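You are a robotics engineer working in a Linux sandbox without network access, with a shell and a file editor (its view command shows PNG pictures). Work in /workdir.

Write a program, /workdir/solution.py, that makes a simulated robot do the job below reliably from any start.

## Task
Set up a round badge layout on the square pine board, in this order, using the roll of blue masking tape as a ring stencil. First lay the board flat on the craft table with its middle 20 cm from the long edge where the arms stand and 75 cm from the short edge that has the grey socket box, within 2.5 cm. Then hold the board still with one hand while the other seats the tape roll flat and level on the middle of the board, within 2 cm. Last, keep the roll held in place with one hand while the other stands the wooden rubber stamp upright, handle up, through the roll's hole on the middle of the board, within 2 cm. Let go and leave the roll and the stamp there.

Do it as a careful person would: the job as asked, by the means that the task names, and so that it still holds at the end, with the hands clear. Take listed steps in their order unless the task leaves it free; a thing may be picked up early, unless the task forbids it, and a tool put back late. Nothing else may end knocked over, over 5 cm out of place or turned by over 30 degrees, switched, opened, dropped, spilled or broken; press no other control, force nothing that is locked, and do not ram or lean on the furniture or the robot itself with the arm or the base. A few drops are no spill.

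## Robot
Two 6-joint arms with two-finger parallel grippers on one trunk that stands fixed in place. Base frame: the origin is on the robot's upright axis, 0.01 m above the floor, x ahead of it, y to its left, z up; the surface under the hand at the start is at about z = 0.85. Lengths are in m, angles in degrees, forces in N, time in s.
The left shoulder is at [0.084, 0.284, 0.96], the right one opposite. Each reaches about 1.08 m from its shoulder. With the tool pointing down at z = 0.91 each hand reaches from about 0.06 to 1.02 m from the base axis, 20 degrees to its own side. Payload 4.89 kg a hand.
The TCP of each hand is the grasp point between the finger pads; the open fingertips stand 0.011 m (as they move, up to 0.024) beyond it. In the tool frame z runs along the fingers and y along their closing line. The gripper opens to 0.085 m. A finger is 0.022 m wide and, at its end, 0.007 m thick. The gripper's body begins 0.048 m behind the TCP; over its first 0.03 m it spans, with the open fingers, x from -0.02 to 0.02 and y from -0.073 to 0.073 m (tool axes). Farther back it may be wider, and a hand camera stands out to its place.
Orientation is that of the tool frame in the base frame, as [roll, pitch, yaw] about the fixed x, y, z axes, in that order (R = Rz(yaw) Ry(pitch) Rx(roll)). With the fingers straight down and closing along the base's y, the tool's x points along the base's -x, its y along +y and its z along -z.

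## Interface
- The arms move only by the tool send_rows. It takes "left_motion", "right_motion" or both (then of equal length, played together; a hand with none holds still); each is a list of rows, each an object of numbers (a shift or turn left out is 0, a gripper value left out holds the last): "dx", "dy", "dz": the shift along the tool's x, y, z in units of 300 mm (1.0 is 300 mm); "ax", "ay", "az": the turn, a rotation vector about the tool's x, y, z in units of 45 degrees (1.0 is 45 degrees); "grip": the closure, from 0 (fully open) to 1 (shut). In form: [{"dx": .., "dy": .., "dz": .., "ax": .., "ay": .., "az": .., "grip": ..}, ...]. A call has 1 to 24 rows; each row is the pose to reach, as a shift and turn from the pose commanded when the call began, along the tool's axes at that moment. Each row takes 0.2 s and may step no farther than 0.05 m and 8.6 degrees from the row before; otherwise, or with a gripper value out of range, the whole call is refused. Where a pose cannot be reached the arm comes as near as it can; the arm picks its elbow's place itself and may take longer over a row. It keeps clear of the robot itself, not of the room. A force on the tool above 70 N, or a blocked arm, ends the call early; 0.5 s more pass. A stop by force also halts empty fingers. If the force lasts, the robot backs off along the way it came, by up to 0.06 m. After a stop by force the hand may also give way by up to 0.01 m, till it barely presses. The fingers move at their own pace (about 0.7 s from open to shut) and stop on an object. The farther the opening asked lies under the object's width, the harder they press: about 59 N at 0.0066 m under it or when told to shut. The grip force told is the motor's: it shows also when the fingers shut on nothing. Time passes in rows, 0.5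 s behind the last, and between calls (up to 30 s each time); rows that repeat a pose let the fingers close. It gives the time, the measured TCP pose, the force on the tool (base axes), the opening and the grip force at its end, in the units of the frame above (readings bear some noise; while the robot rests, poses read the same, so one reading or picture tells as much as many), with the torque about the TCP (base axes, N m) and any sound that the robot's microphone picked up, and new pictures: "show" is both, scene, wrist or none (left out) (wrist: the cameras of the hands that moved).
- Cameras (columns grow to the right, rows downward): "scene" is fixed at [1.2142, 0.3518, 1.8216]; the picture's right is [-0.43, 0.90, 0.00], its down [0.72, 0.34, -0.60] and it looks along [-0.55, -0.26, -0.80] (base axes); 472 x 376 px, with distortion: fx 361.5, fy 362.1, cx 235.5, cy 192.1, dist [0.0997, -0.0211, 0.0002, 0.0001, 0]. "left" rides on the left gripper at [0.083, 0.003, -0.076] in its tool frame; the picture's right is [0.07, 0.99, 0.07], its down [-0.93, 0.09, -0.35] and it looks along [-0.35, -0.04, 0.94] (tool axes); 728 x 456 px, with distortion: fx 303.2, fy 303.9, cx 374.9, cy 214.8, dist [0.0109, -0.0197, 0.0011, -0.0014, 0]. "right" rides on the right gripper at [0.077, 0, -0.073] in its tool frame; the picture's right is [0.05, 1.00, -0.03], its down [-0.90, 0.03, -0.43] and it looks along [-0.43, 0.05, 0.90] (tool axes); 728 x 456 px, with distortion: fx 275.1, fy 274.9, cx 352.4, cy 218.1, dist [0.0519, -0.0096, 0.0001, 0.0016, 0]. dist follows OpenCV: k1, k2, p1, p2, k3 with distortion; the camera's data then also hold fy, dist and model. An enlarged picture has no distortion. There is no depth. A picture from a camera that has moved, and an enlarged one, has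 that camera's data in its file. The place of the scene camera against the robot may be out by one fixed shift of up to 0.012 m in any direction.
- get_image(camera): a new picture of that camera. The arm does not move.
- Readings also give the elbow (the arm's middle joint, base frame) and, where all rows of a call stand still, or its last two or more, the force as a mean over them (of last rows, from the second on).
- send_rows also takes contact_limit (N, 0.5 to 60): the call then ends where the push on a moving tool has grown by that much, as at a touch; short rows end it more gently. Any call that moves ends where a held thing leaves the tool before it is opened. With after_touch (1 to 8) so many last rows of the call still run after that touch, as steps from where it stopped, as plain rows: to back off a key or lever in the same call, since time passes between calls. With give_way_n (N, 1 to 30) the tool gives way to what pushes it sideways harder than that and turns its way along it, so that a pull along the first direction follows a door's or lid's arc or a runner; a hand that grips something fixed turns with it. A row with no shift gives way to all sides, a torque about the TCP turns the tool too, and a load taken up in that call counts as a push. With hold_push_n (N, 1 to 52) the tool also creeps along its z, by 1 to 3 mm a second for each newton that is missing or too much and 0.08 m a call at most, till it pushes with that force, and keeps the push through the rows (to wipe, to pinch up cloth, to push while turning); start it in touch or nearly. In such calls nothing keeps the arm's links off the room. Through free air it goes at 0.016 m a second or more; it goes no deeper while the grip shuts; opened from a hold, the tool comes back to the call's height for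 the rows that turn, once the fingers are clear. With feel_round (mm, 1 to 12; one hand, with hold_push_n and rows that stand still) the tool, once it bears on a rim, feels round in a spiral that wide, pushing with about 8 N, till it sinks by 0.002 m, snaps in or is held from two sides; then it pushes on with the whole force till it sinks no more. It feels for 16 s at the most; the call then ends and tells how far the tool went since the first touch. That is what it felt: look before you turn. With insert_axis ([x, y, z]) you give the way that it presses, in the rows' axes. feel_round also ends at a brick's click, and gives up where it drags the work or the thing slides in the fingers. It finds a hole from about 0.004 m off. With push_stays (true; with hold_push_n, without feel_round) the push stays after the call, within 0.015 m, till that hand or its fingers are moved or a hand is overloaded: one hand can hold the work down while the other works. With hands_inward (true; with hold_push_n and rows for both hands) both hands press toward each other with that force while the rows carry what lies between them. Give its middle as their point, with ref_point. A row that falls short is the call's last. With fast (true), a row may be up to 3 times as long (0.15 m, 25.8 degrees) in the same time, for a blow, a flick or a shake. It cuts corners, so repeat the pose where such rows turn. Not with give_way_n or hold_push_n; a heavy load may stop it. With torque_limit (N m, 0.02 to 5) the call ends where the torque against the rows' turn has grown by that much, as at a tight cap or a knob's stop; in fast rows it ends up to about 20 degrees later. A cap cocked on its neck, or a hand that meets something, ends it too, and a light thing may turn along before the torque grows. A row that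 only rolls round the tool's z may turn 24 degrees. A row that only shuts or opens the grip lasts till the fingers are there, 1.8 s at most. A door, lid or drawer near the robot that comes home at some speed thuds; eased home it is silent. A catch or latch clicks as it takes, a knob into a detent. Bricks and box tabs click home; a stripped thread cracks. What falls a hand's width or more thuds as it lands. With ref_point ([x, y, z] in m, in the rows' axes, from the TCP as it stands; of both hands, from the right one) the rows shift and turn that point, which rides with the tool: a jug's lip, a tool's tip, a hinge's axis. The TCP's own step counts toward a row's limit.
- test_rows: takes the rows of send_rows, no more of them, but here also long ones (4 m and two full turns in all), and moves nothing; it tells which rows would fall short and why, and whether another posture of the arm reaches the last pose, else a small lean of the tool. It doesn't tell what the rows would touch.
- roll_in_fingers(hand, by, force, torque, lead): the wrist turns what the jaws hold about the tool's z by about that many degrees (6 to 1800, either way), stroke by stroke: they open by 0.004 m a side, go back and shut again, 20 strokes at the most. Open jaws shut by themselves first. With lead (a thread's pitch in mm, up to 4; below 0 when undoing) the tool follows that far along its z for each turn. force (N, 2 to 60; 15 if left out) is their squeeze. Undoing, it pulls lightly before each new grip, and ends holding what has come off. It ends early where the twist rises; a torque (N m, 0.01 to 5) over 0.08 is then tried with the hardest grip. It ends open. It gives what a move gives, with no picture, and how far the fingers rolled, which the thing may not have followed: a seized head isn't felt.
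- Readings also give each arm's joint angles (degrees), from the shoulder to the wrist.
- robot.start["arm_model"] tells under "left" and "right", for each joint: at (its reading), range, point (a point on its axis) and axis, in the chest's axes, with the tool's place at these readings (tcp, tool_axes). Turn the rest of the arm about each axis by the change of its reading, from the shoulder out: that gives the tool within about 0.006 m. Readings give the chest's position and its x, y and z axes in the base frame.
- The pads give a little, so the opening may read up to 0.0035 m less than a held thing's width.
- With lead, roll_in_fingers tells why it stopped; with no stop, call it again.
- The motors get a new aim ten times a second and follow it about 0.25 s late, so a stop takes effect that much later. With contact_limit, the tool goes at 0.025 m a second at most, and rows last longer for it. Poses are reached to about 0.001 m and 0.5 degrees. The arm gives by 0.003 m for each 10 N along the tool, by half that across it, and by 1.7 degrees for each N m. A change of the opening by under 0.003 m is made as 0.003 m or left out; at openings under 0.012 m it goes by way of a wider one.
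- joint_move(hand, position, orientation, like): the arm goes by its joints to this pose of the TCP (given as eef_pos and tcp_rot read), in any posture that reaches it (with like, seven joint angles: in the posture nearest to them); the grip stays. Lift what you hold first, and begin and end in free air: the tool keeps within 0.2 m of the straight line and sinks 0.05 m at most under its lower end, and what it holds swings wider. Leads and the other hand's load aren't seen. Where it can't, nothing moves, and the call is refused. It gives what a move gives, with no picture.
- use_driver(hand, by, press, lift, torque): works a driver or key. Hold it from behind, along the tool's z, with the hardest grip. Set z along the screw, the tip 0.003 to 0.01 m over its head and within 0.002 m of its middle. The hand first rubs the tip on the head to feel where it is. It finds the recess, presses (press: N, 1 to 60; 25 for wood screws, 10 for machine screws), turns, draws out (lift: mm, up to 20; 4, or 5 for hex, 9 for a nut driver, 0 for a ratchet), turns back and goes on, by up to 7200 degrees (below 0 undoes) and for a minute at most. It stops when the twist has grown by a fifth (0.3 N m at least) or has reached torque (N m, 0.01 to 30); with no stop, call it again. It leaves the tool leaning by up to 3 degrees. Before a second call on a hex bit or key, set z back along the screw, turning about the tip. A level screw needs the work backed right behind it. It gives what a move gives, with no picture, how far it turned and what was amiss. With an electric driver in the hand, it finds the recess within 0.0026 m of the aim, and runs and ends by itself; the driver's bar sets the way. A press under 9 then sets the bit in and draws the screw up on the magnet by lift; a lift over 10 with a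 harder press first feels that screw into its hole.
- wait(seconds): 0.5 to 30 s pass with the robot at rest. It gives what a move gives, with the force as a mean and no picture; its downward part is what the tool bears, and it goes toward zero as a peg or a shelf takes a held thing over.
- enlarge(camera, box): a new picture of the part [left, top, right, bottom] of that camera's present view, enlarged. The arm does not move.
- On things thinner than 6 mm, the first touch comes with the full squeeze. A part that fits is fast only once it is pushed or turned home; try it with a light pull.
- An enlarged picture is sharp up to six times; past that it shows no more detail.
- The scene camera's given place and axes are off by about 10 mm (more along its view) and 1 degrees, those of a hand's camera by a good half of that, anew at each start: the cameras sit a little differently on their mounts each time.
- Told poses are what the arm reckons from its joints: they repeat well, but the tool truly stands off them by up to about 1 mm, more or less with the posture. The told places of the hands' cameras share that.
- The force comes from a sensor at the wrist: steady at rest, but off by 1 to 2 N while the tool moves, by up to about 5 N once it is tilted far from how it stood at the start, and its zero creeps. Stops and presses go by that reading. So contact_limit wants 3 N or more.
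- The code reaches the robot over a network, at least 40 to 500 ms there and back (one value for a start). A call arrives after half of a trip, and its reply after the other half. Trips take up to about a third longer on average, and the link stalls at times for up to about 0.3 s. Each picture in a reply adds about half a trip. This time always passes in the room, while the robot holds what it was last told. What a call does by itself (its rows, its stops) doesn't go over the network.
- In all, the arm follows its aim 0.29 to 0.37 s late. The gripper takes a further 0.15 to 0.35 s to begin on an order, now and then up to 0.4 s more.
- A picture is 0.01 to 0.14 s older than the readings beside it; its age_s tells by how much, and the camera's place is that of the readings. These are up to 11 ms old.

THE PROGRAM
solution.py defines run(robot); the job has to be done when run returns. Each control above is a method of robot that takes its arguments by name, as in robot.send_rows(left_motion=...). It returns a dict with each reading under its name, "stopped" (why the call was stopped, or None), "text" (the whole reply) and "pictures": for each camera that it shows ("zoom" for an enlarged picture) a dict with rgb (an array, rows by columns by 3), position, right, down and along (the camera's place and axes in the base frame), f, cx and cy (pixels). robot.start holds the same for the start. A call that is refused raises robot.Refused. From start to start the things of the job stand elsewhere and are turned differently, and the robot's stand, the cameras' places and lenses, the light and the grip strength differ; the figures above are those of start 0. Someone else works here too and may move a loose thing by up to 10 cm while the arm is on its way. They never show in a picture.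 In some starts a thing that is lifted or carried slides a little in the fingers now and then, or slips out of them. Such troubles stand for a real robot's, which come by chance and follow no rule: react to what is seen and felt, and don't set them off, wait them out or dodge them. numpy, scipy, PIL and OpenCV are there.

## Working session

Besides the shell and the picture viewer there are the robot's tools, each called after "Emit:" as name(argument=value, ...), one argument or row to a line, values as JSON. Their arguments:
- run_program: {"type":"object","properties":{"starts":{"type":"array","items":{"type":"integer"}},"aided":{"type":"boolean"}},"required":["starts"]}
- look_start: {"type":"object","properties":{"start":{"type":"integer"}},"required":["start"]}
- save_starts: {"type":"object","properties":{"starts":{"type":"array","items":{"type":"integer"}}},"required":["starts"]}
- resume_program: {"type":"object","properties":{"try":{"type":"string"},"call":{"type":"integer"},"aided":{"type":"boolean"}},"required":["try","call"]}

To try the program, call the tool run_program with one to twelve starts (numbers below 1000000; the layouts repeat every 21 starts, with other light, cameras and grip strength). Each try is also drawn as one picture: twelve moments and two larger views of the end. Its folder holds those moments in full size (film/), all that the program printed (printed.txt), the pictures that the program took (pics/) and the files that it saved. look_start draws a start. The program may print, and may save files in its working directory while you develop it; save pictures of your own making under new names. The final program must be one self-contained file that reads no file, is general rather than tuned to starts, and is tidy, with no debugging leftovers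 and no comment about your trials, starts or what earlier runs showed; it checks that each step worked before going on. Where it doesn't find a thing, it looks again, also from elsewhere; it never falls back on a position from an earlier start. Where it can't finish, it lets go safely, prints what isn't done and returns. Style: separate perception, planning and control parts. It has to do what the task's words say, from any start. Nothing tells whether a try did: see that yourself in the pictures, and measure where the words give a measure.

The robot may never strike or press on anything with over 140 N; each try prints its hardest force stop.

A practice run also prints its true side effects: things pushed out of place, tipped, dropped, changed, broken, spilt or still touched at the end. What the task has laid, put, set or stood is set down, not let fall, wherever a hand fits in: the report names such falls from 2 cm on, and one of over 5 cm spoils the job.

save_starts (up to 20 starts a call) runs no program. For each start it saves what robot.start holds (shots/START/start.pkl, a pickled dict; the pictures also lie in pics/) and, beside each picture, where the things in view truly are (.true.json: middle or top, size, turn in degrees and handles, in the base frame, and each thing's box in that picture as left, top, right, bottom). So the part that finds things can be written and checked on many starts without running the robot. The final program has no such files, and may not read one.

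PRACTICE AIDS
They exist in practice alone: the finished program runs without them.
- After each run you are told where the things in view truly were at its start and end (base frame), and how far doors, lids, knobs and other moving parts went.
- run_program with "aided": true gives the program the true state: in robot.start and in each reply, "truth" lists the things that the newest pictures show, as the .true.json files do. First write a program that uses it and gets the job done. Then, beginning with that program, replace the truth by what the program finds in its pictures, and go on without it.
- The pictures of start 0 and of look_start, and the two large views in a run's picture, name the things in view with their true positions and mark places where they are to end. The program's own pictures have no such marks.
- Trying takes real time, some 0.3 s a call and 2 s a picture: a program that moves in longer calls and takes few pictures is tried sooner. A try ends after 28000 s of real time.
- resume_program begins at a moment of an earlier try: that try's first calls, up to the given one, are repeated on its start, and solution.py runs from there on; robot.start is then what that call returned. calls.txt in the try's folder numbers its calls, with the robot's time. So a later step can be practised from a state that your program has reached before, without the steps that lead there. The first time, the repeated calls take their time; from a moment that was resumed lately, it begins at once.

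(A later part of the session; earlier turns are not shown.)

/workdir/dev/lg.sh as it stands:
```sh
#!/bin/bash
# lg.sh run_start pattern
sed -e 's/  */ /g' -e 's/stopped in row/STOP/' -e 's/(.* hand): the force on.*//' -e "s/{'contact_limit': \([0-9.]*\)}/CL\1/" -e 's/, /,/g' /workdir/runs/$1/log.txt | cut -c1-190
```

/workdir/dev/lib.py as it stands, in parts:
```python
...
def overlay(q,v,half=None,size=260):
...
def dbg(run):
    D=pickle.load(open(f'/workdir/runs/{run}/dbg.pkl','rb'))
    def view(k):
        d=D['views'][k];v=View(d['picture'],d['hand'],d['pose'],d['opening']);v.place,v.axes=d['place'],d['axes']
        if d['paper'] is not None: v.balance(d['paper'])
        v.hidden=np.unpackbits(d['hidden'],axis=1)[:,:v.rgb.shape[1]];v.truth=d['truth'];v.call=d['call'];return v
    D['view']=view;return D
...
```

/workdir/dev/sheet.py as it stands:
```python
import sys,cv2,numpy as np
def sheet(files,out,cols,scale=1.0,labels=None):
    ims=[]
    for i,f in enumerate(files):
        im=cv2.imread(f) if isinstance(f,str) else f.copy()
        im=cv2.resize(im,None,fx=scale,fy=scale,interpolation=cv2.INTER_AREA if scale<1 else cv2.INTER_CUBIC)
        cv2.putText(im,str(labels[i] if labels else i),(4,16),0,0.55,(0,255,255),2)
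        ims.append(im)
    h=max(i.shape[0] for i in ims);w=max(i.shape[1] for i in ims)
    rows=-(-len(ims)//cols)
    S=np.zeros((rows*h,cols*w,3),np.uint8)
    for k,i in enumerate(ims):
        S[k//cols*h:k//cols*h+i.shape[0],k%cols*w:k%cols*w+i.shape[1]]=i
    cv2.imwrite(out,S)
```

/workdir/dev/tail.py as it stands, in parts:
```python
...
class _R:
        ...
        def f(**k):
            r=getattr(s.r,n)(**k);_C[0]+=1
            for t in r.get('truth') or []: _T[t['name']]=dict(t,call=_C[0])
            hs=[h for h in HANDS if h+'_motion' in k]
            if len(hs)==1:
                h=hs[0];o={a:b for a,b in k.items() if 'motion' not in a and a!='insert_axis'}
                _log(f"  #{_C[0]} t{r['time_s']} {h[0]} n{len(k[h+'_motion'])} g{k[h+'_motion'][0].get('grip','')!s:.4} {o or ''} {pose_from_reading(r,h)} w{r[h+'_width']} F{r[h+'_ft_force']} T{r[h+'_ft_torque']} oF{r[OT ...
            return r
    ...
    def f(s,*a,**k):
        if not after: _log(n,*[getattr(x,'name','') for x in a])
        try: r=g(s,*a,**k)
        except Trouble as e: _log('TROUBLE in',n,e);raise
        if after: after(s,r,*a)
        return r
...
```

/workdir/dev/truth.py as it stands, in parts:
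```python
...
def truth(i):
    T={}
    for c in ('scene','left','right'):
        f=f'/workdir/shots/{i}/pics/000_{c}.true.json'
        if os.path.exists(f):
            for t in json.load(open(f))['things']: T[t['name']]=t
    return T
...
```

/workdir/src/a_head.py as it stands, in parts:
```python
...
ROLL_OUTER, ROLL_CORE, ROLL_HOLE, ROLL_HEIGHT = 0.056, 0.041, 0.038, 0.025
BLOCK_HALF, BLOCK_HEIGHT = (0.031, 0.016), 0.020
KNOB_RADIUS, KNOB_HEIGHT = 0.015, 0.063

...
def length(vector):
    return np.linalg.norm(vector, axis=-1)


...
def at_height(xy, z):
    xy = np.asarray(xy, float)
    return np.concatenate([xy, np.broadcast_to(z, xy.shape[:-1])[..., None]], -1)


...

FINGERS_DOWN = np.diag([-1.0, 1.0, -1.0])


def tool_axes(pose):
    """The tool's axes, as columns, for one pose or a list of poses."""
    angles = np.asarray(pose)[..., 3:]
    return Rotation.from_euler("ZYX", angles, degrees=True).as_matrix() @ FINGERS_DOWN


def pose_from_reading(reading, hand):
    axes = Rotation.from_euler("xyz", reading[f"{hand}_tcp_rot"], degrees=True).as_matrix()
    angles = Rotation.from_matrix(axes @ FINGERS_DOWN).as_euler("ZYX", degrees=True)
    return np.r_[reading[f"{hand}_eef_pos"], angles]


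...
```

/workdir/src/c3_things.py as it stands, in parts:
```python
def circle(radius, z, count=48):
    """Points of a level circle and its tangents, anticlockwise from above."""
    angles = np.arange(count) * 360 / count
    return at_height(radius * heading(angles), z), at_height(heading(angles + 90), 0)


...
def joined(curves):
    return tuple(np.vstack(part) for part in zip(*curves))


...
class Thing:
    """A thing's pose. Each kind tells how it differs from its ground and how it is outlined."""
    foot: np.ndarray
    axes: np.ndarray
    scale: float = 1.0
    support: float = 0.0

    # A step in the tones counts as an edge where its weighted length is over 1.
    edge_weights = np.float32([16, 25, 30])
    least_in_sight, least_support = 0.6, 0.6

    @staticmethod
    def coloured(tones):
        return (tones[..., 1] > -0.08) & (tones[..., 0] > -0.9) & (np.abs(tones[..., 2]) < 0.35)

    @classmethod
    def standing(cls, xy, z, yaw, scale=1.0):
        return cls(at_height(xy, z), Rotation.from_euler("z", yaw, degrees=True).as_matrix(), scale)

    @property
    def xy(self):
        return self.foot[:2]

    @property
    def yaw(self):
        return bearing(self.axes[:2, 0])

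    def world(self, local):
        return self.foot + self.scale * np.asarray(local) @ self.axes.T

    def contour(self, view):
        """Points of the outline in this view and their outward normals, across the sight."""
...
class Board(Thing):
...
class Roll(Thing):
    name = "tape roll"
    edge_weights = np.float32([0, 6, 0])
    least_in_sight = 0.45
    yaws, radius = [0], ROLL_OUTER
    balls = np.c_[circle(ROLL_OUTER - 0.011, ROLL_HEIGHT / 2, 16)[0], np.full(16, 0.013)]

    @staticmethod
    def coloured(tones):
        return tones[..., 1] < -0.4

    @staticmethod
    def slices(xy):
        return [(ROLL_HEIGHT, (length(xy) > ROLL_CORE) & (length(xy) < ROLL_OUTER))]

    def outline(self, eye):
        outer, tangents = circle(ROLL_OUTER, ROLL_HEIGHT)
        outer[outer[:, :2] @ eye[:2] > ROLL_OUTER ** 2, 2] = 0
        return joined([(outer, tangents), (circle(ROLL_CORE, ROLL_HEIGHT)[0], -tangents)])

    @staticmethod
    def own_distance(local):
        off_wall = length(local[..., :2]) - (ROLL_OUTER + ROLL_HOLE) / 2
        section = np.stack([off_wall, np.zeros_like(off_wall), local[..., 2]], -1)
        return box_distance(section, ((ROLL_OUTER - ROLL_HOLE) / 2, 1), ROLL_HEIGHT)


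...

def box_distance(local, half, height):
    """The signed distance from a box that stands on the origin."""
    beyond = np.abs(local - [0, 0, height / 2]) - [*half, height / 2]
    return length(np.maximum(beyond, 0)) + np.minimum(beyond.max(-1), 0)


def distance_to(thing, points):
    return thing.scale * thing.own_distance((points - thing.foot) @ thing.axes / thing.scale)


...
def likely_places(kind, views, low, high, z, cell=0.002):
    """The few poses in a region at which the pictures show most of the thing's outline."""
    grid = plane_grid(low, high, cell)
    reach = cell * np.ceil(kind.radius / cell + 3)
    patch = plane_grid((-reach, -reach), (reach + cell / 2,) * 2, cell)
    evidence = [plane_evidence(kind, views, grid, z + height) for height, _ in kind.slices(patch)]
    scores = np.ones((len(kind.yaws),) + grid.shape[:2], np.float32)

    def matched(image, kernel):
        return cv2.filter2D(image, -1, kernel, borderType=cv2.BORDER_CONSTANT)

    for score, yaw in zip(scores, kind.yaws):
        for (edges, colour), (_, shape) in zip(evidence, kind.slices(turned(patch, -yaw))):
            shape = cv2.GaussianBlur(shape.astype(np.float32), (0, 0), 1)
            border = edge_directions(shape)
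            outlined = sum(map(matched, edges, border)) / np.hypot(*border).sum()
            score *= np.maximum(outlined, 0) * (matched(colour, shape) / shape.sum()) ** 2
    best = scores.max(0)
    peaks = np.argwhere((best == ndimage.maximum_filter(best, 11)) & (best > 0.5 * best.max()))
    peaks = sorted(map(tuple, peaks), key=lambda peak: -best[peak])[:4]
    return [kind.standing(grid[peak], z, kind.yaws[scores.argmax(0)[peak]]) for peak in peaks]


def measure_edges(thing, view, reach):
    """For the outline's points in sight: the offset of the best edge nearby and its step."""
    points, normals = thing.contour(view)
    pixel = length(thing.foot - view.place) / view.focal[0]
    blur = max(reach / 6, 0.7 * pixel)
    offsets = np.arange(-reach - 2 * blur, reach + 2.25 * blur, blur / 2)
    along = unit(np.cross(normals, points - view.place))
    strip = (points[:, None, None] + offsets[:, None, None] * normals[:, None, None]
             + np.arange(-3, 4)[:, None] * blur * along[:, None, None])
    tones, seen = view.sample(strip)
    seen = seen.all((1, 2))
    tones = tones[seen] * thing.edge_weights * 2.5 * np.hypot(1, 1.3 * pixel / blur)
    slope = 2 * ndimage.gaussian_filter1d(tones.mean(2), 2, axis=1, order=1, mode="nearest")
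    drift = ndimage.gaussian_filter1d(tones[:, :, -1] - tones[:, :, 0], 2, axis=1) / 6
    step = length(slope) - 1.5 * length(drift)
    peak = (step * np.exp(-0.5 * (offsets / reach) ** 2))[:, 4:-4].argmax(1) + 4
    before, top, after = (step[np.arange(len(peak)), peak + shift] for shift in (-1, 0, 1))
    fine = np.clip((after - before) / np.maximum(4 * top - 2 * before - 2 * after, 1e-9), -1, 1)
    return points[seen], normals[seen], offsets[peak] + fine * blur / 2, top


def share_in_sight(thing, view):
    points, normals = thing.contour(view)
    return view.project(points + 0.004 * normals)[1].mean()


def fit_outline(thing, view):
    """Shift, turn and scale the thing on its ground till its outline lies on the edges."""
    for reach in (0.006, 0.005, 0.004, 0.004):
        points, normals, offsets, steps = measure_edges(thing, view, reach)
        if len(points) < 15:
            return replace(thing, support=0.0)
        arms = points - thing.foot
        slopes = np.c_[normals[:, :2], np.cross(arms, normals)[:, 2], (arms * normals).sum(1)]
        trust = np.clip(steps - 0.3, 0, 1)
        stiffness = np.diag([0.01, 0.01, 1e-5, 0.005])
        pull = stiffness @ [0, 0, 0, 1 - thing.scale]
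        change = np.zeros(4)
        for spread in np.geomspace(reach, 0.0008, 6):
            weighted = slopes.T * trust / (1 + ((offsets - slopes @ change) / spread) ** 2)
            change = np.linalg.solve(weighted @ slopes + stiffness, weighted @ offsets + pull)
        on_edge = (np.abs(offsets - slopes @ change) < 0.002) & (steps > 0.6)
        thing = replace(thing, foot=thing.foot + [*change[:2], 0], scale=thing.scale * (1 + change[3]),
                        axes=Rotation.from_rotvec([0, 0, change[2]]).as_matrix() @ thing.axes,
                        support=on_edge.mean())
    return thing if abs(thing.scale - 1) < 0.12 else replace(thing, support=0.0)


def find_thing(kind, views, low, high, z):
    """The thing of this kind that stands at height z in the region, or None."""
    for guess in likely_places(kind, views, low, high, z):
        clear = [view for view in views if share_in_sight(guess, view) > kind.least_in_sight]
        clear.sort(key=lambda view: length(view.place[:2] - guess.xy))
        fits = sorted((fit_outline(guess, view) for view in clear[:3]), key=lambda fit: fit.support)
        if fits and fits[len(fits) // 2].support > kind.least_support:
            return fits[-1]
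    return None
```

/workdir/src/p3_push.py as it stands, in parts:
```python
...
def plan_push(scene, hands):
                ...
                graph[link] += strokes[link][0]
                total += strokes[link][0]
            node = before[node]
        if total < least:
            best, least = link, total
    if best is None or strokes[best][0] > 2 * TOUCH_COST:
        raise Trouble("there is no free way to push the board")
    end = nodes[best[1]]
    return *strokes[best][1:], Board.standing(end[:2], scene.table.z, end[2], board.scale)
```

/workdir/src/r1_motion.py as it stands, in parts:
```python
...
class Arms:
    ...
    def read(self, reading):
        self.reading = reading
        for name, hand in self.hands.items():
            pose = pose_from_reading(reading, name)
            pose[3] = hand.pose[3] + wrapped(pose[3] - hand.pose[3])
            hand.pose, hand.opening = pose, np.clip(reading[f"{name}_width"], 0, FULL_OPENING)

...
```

```bash
cd /workdir && cp -r src dev/src_v1 && cat dev/t_find.py dev/t_hull.py dev/truth.py && python - <<'EOF'
import sys;sys.path.insert(0,'dev')
from truth import truth
from collections import Counter,defaultdict
C=defaultdict(Counter)
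for i in range(100):
    for n,t in truth(i).items():
        if 'size' in t: C[n][tuple(t['size'])]+=1
for n,c in C.items(): print(n,sum(c.values()),len(c),min(c),max(c))
EOF
for s in 0 1 3 4 6 7 8 9 10 11; do dev/lg.sh 015_start$s | grep -B1 TOUCH | grep '#' | tail -6 | sed -e 's/.*\(CL[0-9.]*\) //' -e 's/ w.*//' | awk '{printf "%s | ", $0} END {print ""}' | sed -e 's/\[ *[-0-9.]* *[-0-9.]* *[-0-9.]* */[/g' -e 's/\.[0-9]*//g'; done
```

```text
from lib import *
N={Board:'square pine plaque',Roll:'masking tape',Stamp:'rubber stamp'}
def err(q,t):
    if q is None: return 'None'
    e=(q.xy-t['centre'][:2])*1000
    return f"{e[0]:.1f},{e[1]:.1f} {0 if isinstance(q,Roll) else wrapped(q.yaw-t['yaw'],90 if isinstance(q,Board) else 180):.1f}d s{q.scale:.3f} q{q.support:.2f}"
if __name__=='__main__':
  for i in map(int,sys.argv[1:]):
    V,P=cal_survey(i);T=tr(i);z=T['table front strip']['top'][2]
    views=V['left']+V['right']
    tb=find_table(views,P[P[:,1]<-.05]);s=f'{i}:'
    for k,n in N.items():
        t=time.time();q=find_thing(k,views,*WORKSPACE,tb.z);t=time.time()-t
        c=np.array(T[n]['centre'][:2])
        single=[find_thing(k,[v],c-.25,c+.25,tb.z) for v in views if length(v.place[:2]-c)<.3]
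        good=[x for x in single if x and length(x.xy-c)<.005]
        s+=f" | {err(q,T[n])} n{len(likely_places(k,views,*WORKSPACE,tb.z))} [{len(good)}/{len(single)} minq {min([x.support for x in good]+[1]):.2f} bad {[err(x,T[n]) for x in single if x and length(x.xy-c)>=.005]}]"
    print(s)
from lib import *
from multiprocessing import Pool
def job(i):
    cv2.setNumThreads(1)
    V,P=cal_survey(i);views=V['left']+V['right']
    tb=find_table(views,P[P[:,1]<-.05]);_,th,_=pickle.load(open(f'scene{i}.pkl','rb'))
    t=time.time();S=height_map(views,tb,th[Board]);t=time.time()-t
    pickle.dump((tb,th,S),open(f'scene{i}.pkl','wb'))
    sc,_=load_scene(i);T=truth(i)
    for r in pickle.load(open(sorted(glob.glob(f'/workdir/runs/*_start{i}/survey.pkl'))[-1],'rb')):
        for q in r.get('truth') or []: T[q['name']]=q
    s=f'{i} {t:.0f}s vol {(S*100*(tb.local(plane_grid(*WORKSPACE,MAP_CELL))<(.4,1.4)).all(-1)).sum()*25e-5:.1f}'
    for n,q in T.items():
        if 'foot_top_z' in q and q['foot_top_z'][1]-tb.z>.05 and n!='rubber stamp' and tb.local(np.array(q['centre'][:2]))[0]<.4 and 'plug' not in n and 'cheese' not in n:
            r=min(q['size'][:2])/2*.9;z=np.linspace(*q['foot_top_z'],8)
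            p=at_height(np.array(q['centre'][:2])+np.r_[[r]*6,r/2,0][:,None,None]*heading(np.arange(0,360,30)),z[:,None])
            d=sc.clutter_distance(p).max()
            if d>.007: s+=f' [{n} {d*1000:.0f}]'
    I=Top(sc,300,(.45,-.75),(1.1,.85))
    for q in th.values(): I.thing(q,(0,0,0))
    return s,I.im
if __name__=='__main__':
    L=list(map(int,sys.argv[1:])) or ALL
    R=Pool(2).map(job,L)
    print(' | '.join(r[0] for r in R));sheet([r[1] for r in R],'../view/a.png',3,1,L)
import json,os,numpy as np
def truth(i):
    T={}
    for c in ('scene','left','right'):
        f=f'/workdir/shots/{i}/pics/000_{c}.true.json'
        if os.path.exists(f):
            for t in json.load(open(f))['things']: T[t['name']]=t
    return T
def frame(T):
    s=T['table front strip'];a=np.radians(s['yaw']+90)
    U=np.array([np.cos(a),np.sin(a)]);V=np.array([-U[1],U[0]])
    O=np.array(s['top'][:2])-0.125*U-0.73*V
    return O,U,V,a
square pine plaque 93 1 (0.19, 0.19, 0.012) (0.19, 0.19, 0.012)
table front strip 93 1 (1.16, 0.244) (1.16, 0.244)
masking tape 93 1 (0.112, 0.112, 0.025) (0.112, 0.112, 0.025)
rubber stamp 93 1 (0.062, 0.032, 0.078) (0.062, 0.032, 0.078)
wide flat glue brush 26 1 (0.19, 0.037, 0.012) (0.19, 0.037, 0.012)
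stain bottle nozzle cap 15 1 (0.044, 0.049, 0.056) (0.044, 0.049, 0.056)
brown stain squeeze bottle 15 1 (0.055, 0.055, 0.16) (0.055, 0.055, 0.16)
lid 24 6 (0.078, 0.078, 0.017) (0.087, 0.087, 0.019)
tea tin 16 5 (0.071, 0.071, 0.109) (0.078, 0.078, 0.12)
mug 12 3 (0.118, 0.08, 0.097) (0.125, 0.084, 0.102)
dark blue felt squeegee 24 1 (0.076, 0.121, 0.005) (0.076, 0.121, 0.005)
glue stick 14 1 (0.025, 0.024, 0.097) (0.025, 0.024, 0.097)
ink bottle cap 23 1 (0.029, 0.028, 0.016) (0.029, 0.028, 0.016)
black ink bottle 21 1 (0.042, 0.042, 0.128) (0.042, 0.042, 0.128)
wood stain tin 10 1 (0.108, 0.108, 0.118) (0.108, 0.108, 0.118)
glue bottle nozzle cap 15 1 (0.065, 0.064, 0.058) (0.065, 0.064, 0.058)
big white glue bottle 14 1 (0.076, 0.076, 0.188) (0.076, 0.076, 0.188)
round paint brush 9 1 (0.168, 0.016, 0.017) (0.168, 0.016, 0.017)
craft heat tool 2 1 (0.202, 0.047, 0.051) (0.202, 0.047, 0.051)
heat tool plug 5 1 (0.036, 0.04, 0.043) (0.036, 0.04, 0.043)
[135 -0 12 ] | [-50 10 -0 ] | [-50 9 0 ] | [120 0 -42 ] | [159 0 0 ] | [170 0 0 ] | 
[29 -0 -31 ] | [-40 10 0 ] | [-40 10 -0 ] | [-134 0 42 ] | [9 -19 -0 ] | [99 -20 -0 ] | 
[135 0 12 ] | [-50 -0 0 ] | [-49 -0 0 ] | [-120 0 42 ] | [19 -10 -0 ] | [110 -10 -0 ] | 
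[-50 0 -0 ] | [-50 0 0 ] | [-50 -0 0 ] | [149 -0 41 ] | [0 -10 -0 ] | [20 -10 0 ] | 
[-29 -0 -12 ] | [-49 -0 -0 ] | [-50 -0 0 ] | [-30 0 -42 ] | [9 -19 -0 ] | [30 -19 -0 ] | 
[-30 -0 -12 ] | [-40 9 -0 ] | [-39 9 0 ] | [30 0 -41 ] | [-0 -20 -0 ] | [89 -19 -0 ] | 
[-30 20 0 ] | [59 20 0 ] | [-20 20 -0 ] | [-30 0 -42 ] | [20 -20 -0 ] | [29 -20 0 ] | 
[-29 0 -22 ] | [-49 0 -0 ] | [-50 0 -0 ] | [15 0 -42 ] | [20 -20 0 ] | [70 -20 0 ] | 
[88 0 -0 ] | [134 0 12 ] | [-50 -0 0 ] | [-49 -0 -0 ] | [-150 -0 41 ] | [-19 -10 -0 ] | 
[150 -0 12 ] | [-50 -0 0 ] | [-50 -0 0 ] | [149 -0 42 ] | [20 -9 0 ] | [20 -9 0 ] | 
```

```bash
cd /workdir && python - <<'EOF'
import re
def sub(path,old,new):
    s=open(path).read();assert s.count(old)==1,(path,old,s.count(old));open(path,'w').write(s.replace(old,new))
sub('src/a_head.py','''BLOCK_HALF, BLOCK_HEIGHT = (0.031, 0.016), 0.020
KNOB_RADIUS, KNOB_HEIGHT = 0.015, 0.063''','''BLOCK_HALF, BLOCK_HEIGHT = (0.0305, 0.014), 0.019
KNOB_RADIUS, KNOB_HEIGHT = 0.0155, 0.0625''')
p='src/c3_things.py'
sub(p,'''    edge_weights = np.float32([16, 25, 30])
    least_in_sight, least_support = 0.6, 0.6

''','''    edge_weights = np.float32([16, 25, 30])
    least_in_sight, least_support = 0.6, 0.7

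    @staticmethod
    def edge_step(outward_slope):
        return length(outward_slope)

''')
sub(p,'''    def standing(cls, xy, z, yaw, scale=1.0):
        return cls(at_height(xy, z), Rotation.from_euler("z", yaw, degrees=True).as_matrix(), scale)
''','''    def resting(cls, xy, z, yaw):
        return cls(at_height(xy, z), rotation([yaw, 0, 0]))
''')
sub(p,'''    def world(self, local):''','''    @property
    def tilt(self):
        return np.degrees(np.arccos(np.clip(self.axes[2, 2], -1, 1)))

    def world(self, local):''')
sub(p,'''    least_in_sight = 0.45
    yaws, radius = [0], ROLL_OUTER
    balls = np.c_[circle(ROLL_OUTER - 0.011, ROLL_HEIGHT / 2, 16)[0], np.full(16, 0.013)]
''','''    least_in_sight, least_support = 0.45, 0.7
    yaws, radius = [0], ROLL_OUTER
    balls = np.c_[circle(ROLL_OUTER - 0.011, ROLL_HEIGHT / 2, 16)[0], np.full(16, 0.013)]

    @staticmethod
    def edge_step(outward_slope):
        return outward_slope[..., 1]
''')
sub(p,'''def box_distance(local, half, height):''','''class StampOnSide(Stamp):
    """A stamp that has fallen onto its knob and a long side of its block."""
    yaws, radius = np.arange(0, 360, 7.5), 0.052
    foot_at, tipped = (0, 0.039, 0.014), (0, 0, 88)
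    slice_heights = (0.016,)

    @classmethod
    def resting(cls, xy, z, yaw):
        turn = rotation([yaw, 0, 0])
        return cls(at_height(xy, z) + turn @ cls.foot_at, turn @ rotation(cls.tipped))

    @classmethod
    def slices(cls, xy):
        stamp = cls.resting((0, 0), 0, 0)
        return [(z, distance_to(stamp, at_height(xy, z)) < 0.001) for z in cls.slice_heights]


class StampOnEnd(StampOnSide):
    """A stamp that has fallen onto its knob and an end of its block."""
    foot_at, tipped = (-0.034, 0, 0.035), (0, 108, 0)
    slice_heights = (0.016, 0.056)


POSTURES = {Board: [Board], Roll: [Roll], Stamp: [Stamp, StampOnSide, StampOnEnd]}


def box_distance(local, half, height):''')
sub(p,'kind.standing(grid[peak]','kind.resting(grid[peak]')
sub(p,'step = length(slope) - 1.5','step = thing.edge_step(slope) - 1.5')
s=open(p).read();i=s.index('def fit_outline');j=s.index('def find_thing')
s=s[:i]+'''# How far a fit is expected to shift a thing along x, y and z, turn it about them and scale it.
LEVEL = np.array([0.01, 0.01, 0, 0, 0, 0.3, 0.015])
ASKEW = np.array([0.01, 0.01, 0.003, 0.1, 0.1, 0.3, 0])
IN_HAND = np.array([0.0003, 0.0003, 0.001, 0.03, 0.03, 0.03, 0])


def fit_outline(thing, views, freedom=LEVEL, pivot=None, reaches=(0.006, 0.005, 0.004, 0.004)):
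    """Shift the thing, turn it about the pivot and scale it till its outline lies on the edges."""
    total, noise = np.zeros(7), 0.001
    for reach in reaches:
        points, normals, offsets, steps = joined(measure_edges(thing, view, reach) for view in views)
        if len(points) < 15:
            return replace(thing, support=0.0)
        centre = thing.foot if pivot is None else pivot
        arms = points - centre
        slopes = np.c_[normals, np.cross(arms, normals), (arms * normals).sum(1)] * freedom
        trust, change = np.clip(steps - 0.3, 0, 1), np.zeros(7)
        for spread in np.geomspace(reach, 0.0008, 6):
            weighted = slopes.T * trust / (1 + ((offsets - slopes @ change) / spread) ** 2) / noise ** 2
            change = np.linalg.solve(weighted @ slopes + np.eye(7), weighted @ offsets - total)
        on_edge = (np.abs(offsets - slopes @ change) < 0.002) & (steps > 0.6)
        total += change
        shift, turn, (growth,) = np.split(change * freedom, [3, 6])
        turn = Rotation.from_rotvec(turn).as_matrix()
        thing = replace(thing, foot=centre + shift + turn @ (thing.foot - centre), axes=turn @ thing.axes,
                        scale=thing.scale * (1 + growth), support=on_edge.mean())
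    return thing if abs(thing.scale - 1) < 0.1 else replace(thing, support=0.0)


'''+s[j:].replace('fit_outline(guess, view)','fit_outline(guess, [view])')
s=s.replace('return tuple(np.vstack(part) for part in zip(*curves))','return tuple(np.concatenate(part) for part in zip(*curves))')
open(p,'w').write(s)
sub('src/a_head.py','''FINGERS_DOWN = np.diag([-1.0, 1.0, -1.0])


def tool_axes(pose):
    """The tool's axes, as columns, for one pose or a list of poses."""
    angles = np.asarray(pose)[..., 3:]
    return Rotation.from_euler("ZYX", angles, degrees=True).as_matrix() @ FINGERS_DOWN


def pose_from_reading(reading, hand):
    axes = Rotation.from_euler("xyz", reading[f"{hand}_tcp_rot"], degrees=True).as_matrix()
    angles = Rotation.from_matrix(axes @ FINGERS_DOWN).as_euler("ZYX", degrees=True)
    return np.r_[reading[f"{hand}_eef_pos"], angles]
''','''def rotation(angles):
    return Rotation.from_euler("ZYX", angles, degrees=True).as_matrix()


FINGERS_DOWN = np.diag([-1.0, 1.0, -1.0])


def tool_axes(pose):
    """The tool's axes, as columns, for one pose or a list of poses."""
    return rotation(np.asarray(pose)[..., 3:]) @ FINGERS_DOWN


def tool_angles(axes):
    return Rotation.from_matrix(axes @ FINGERS_DOWN).as_euler("ZYX", degrees=True)


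def pose_from_reading(reading, hand):
    axes = Rotation.from_euler("xyz", reading[f"{hand}_tcp_rot"], degrees=True).as_matrix()
    return np.r_[reading[f"{hand}_eef_pos"], tool_angles(axes)]
''')
sub('src/p3_push.py','Board.standing(end[:2], scene.table.z, end[2], board.scale)','replace(Board.resting(end[:2], scene.table.z, end[2]), scale=board.scale)')
open('dev/edit.py','w').write('''def sub(path,old,new):
    path='/workdir/'+path;s=open(path).read();assert s.count(old)==1,(path,old,s.count(old));open(path,'w').write(s.replace(old,new))
''')
EOF
cd dev && (python t_find.py 0 1 2 3 4 5 6 7 8 9 10 11 12 14 > o1 2>&1 & python t_find.py 15 17 19 20 28 37 39 42 43 53 55 71 88 > o2 2>&1; wait); cat o1 o2 | sed -e 's/ bad \[\]//g' | awk -F'|' '{print $1 "|" $3 "|" $4}'
```

```text
0: | -0.5,-0.8 0.0d s0.999 q1.00 n1 [7/7 minq 1.00] | 0.3,0.4 0.8d s1.007 q0.98 n1 [6/7 minq 0.74]
1: | -1.0,-0.7 0.0d s1.000 q1.00 n1 [6/6 minq 1.00] | 0.6,-1.2 0.3d s0.988 q0.94 n1 [4/5 minq 0.71]
2: | -1.3,-0.1 0.0d s1.001 q1.00 n1 [6/7 minq 1.00] | -0.6,1.1 0.7d s0.989 q0.98 n1 [4/7 minq 0.84]
3: | -0.0,0.5 0.0d s0.996 q1.00 n1 [6/6 minq 1.00] | 0.7,1.4 0.2d s0.994 q0.92 n1 [4/5 minq 0.78]
4: | -1.0,-0.2 0.0d s1.004 q1.00 n1 [6/6 minq 1.00] | -0.3,-0.3 1.1d s1.002 q0.90 n1 [3/6 minq 0.89]
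5: | -0.5,-0.7 0.0d s1.004 q1.00 n1 [6/7 minq 1.00] | 0.6,-0.9 -0.6d s0.984 q0.97 n1 [5/5 minq 0.76]
6: | 1.9,0.4 0.0d s0.995 q1.00 n1 [5/5 minq 1.00] | 1.3,-0.4 1.1d s0.978 q0.86 n1 [3/4 minq 0.70]
7: | 0.2,-0.1 0.0d s1.002 q1.00 n1 [5/7 minq 0.95] | 1.2,-0.1 0.6d s0.990 q0.92 n1 [4/6 minq 0.79]
8: | -1.3,0.9 0.0d s1.001 q1.00 n1 [7/7 minq 1.00] | -0.3,0.7 -0.9d s0.996 q0.99 n1 [5/6 minq 0.84]
9: | -0.7,-0.1 0.0d s1.001 q1.00 n1 [5/6 minq 1.00] | 1.6,0.5 -1.7d s0.998 q0.94 n1 [2/8 minq 0.83]
10: | -0.5,-0.1 0.0d s1.004 q1.00 n1 [7/7 minq 1.00] | 0.5,-0.9 1.1d s0.988 q0.90 n1 [5/6 minq 0.76]
11: | 0.4,-0.5 0.0d s1.003 q1.00 n1 [6/7 minq 1.00] | 1.3,-0.5 0.2d s0.998 q0.87 n1 [4/4 minq 0.74]
12: | 0.6,-1.0 0.0d s1.005 q1.00 n1 [7/8 minq 1.00] | 0.4,-0.1 -0.3d s1.011 q0.92 n1 [4/6 minq 0.77]
14: | -0.2,-1.8 0.0d s1.004 q1.00 n1 [7/7 minq 0.94] | 0.4,0.1 0.1d s1.002 q0.97 n1 [3/4 minq 0.81]
15: | -0.2,-1.9 0.0d s1.005 q1.00 n1 [4/7 minq 1.00] | 1.0,-0.8 -0.0d s0.978 q0.90 n1 [4/6 minq 0.79]
17: | 0.4,1.3 0.0d s1.001 q1.00 n1 [4/6 minq 1.00] | 1.8,1.8 0.4d s0.987 q0.97 n1 [5/5 minq 0.73]
19: | -0.3,-1.4 0.0d s1.002 q1.00 n1 [5/6 minq 1.00] | -0.6,-1.4 2.4d s0.999 q0.91 n1 [5/6 minq 0.73]
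20: | -1.0,-0.7 0.0d s1.000 q1.00 n1 [5/6 minq 1.00] | 1.3,-0.6 1.0d s0.977 q0.93 n1 [3/7 minq 0.83]
28: | -0.2,-0.2 0.0d s0.996 q1.00 n1 [6/7 minq 0.92] | 0.5,-2.3 -1.0d s0.968 q0.91 n1 [5/6 minq 0.75]
37: | 0.9,-0.2 0.0d s1.000 q1.00 n1 [7/7 minq 1.00] | 0.8,-0.1 2.1d s0.980 q0.97 n1 [6/7 minq 0.83]
39: | 0.4,1.1 0.0d s1.001 q1.00 n1 [4/5 minq 1.00] | 0.5,1.6 -1.7d s1.012 q0.96 n1 [3/3 minq 0.81]
42: | 0.2,-1.3 0.0d s0.999 q1.00 n1 [7/7 minq 1.00] | 1.7,-1.2 2.3d s0.976 q0.92 n1 [5/7 minq 0.72]
43: | -0.1,-0.2 0.0d s0.996 q1.00 n1 [7/7 minq 1.00] | 1.6,-1.2 0.9d s1.003 q0.98 n1 [4/5 minq 0.73]
53: | 0.1,0.4 0.0d s1.002 q1.00 n1 [7/7 minq 1.00] | 0.0,1.3 1.4d s1.005 q0.96 n1 [3/6 minq 0.76]
55: | -1.0,-2.2 0.0d s0.992 q1.00 n1 [7/7 minq 1.00] | 1.0,-0.6 -1.7d s0.986 q0.93 n1 [4/6 minq 0.78]
71: | 1.0,-0.1 0.0d s0.995 q1.00 n1 [6/6 minq 0.90] | 1.7,0.2 -0.5d s0.995 q0.94 n1 [4/6 minq 0.79]
88: | -0.3,0.1 0.0d s1.000 q1.00 n1 [6/6 minq 1.00] | 0.5,1.4 3.4d s0.985 q0.90 n1 [3/6 minq 0.76]
```

```bash
cd /workdir && cat > dev/t.py <<'EOF'
from lib import *
ims=[]
for r in ['014_start5']+[f'015_start{i}' for i in (0,1,3,4,6,8,9,11)]:
    D=dbg(r);U=[u for u in D['updates'] if u[1]=='Stamp'][1:]
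    roll=Roll(**[u for u in D['updates'] if u[1]=='Roll'][-1][3])
    for k,n,ok,q in U:
        v=D['view'](k);t=v.truth['rubber stamp']
        G=likely_places(Stamp,[v],roll.xy-.065,roll.xy+.065,roll.foot[2]);F=[fit_outline(g,[v]) for g in G]
        G2=likely_places(Stamp,[v],roll.xy-.2,roll.xy+.2,roll.foot[2]);F2=[fit_outline(g,[v]) for g in G2]
        print(r,k,[(round(length(f.xy-roll.xy)*1000),round(float(f.support),2),round(float(f.scale),3),round(float(share_in_sight(f,v)),2)) for f in F],[(round(length(f.xy-roll.xy)*1000),round(float(f.support),2),round(float(f.scale),3)) for f in F2])
        ims.append(overlay(F[0],v,size=380))
sheet(ims,'/workdir/view/a.png',4,1)
EOF
python dev/t.py
```

```text
014_start5 24 [(1, 0.93, 1.006, 0.98)] [(1, 0.93, 1.006), (82, 0.41, 0.977)]
015_start0 24 [(1, 0.95, 1.011, 1.0)] [(1, 0.95, 1.011)]
015_start1 32 [(2, 0.91, 1.008, 1.0)] [(2, 0.91, 1.008)]
015_start3 26 [(1, 0.88, 1.002, 1.0)] [(1, 0.88, 1.002)]
015_start3 27 [(1, 0.8, 0.99, 0.92)] [(1, 0.8, 0.991)]
015_start4 26 [(5, 0.94, 1.006, 0.98)] [(5, 0.94, 1.006)]
015_start6 26 [(2, 0.97, 1.008, 1.0)] [(2, 0.97, 1.008)]
015_start8 28 [(0, 0.98, 1.012, 1.0)] [(0, 0.98, 1.012)]
015_start9 24 [(2, 0.96, 1.007, 0.9)] [(2, 0.96, 1.007)]
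015_start11 24 [(3, 0.95, 1.007, 1.0)] [(3, 0.95, 1.007)]
```

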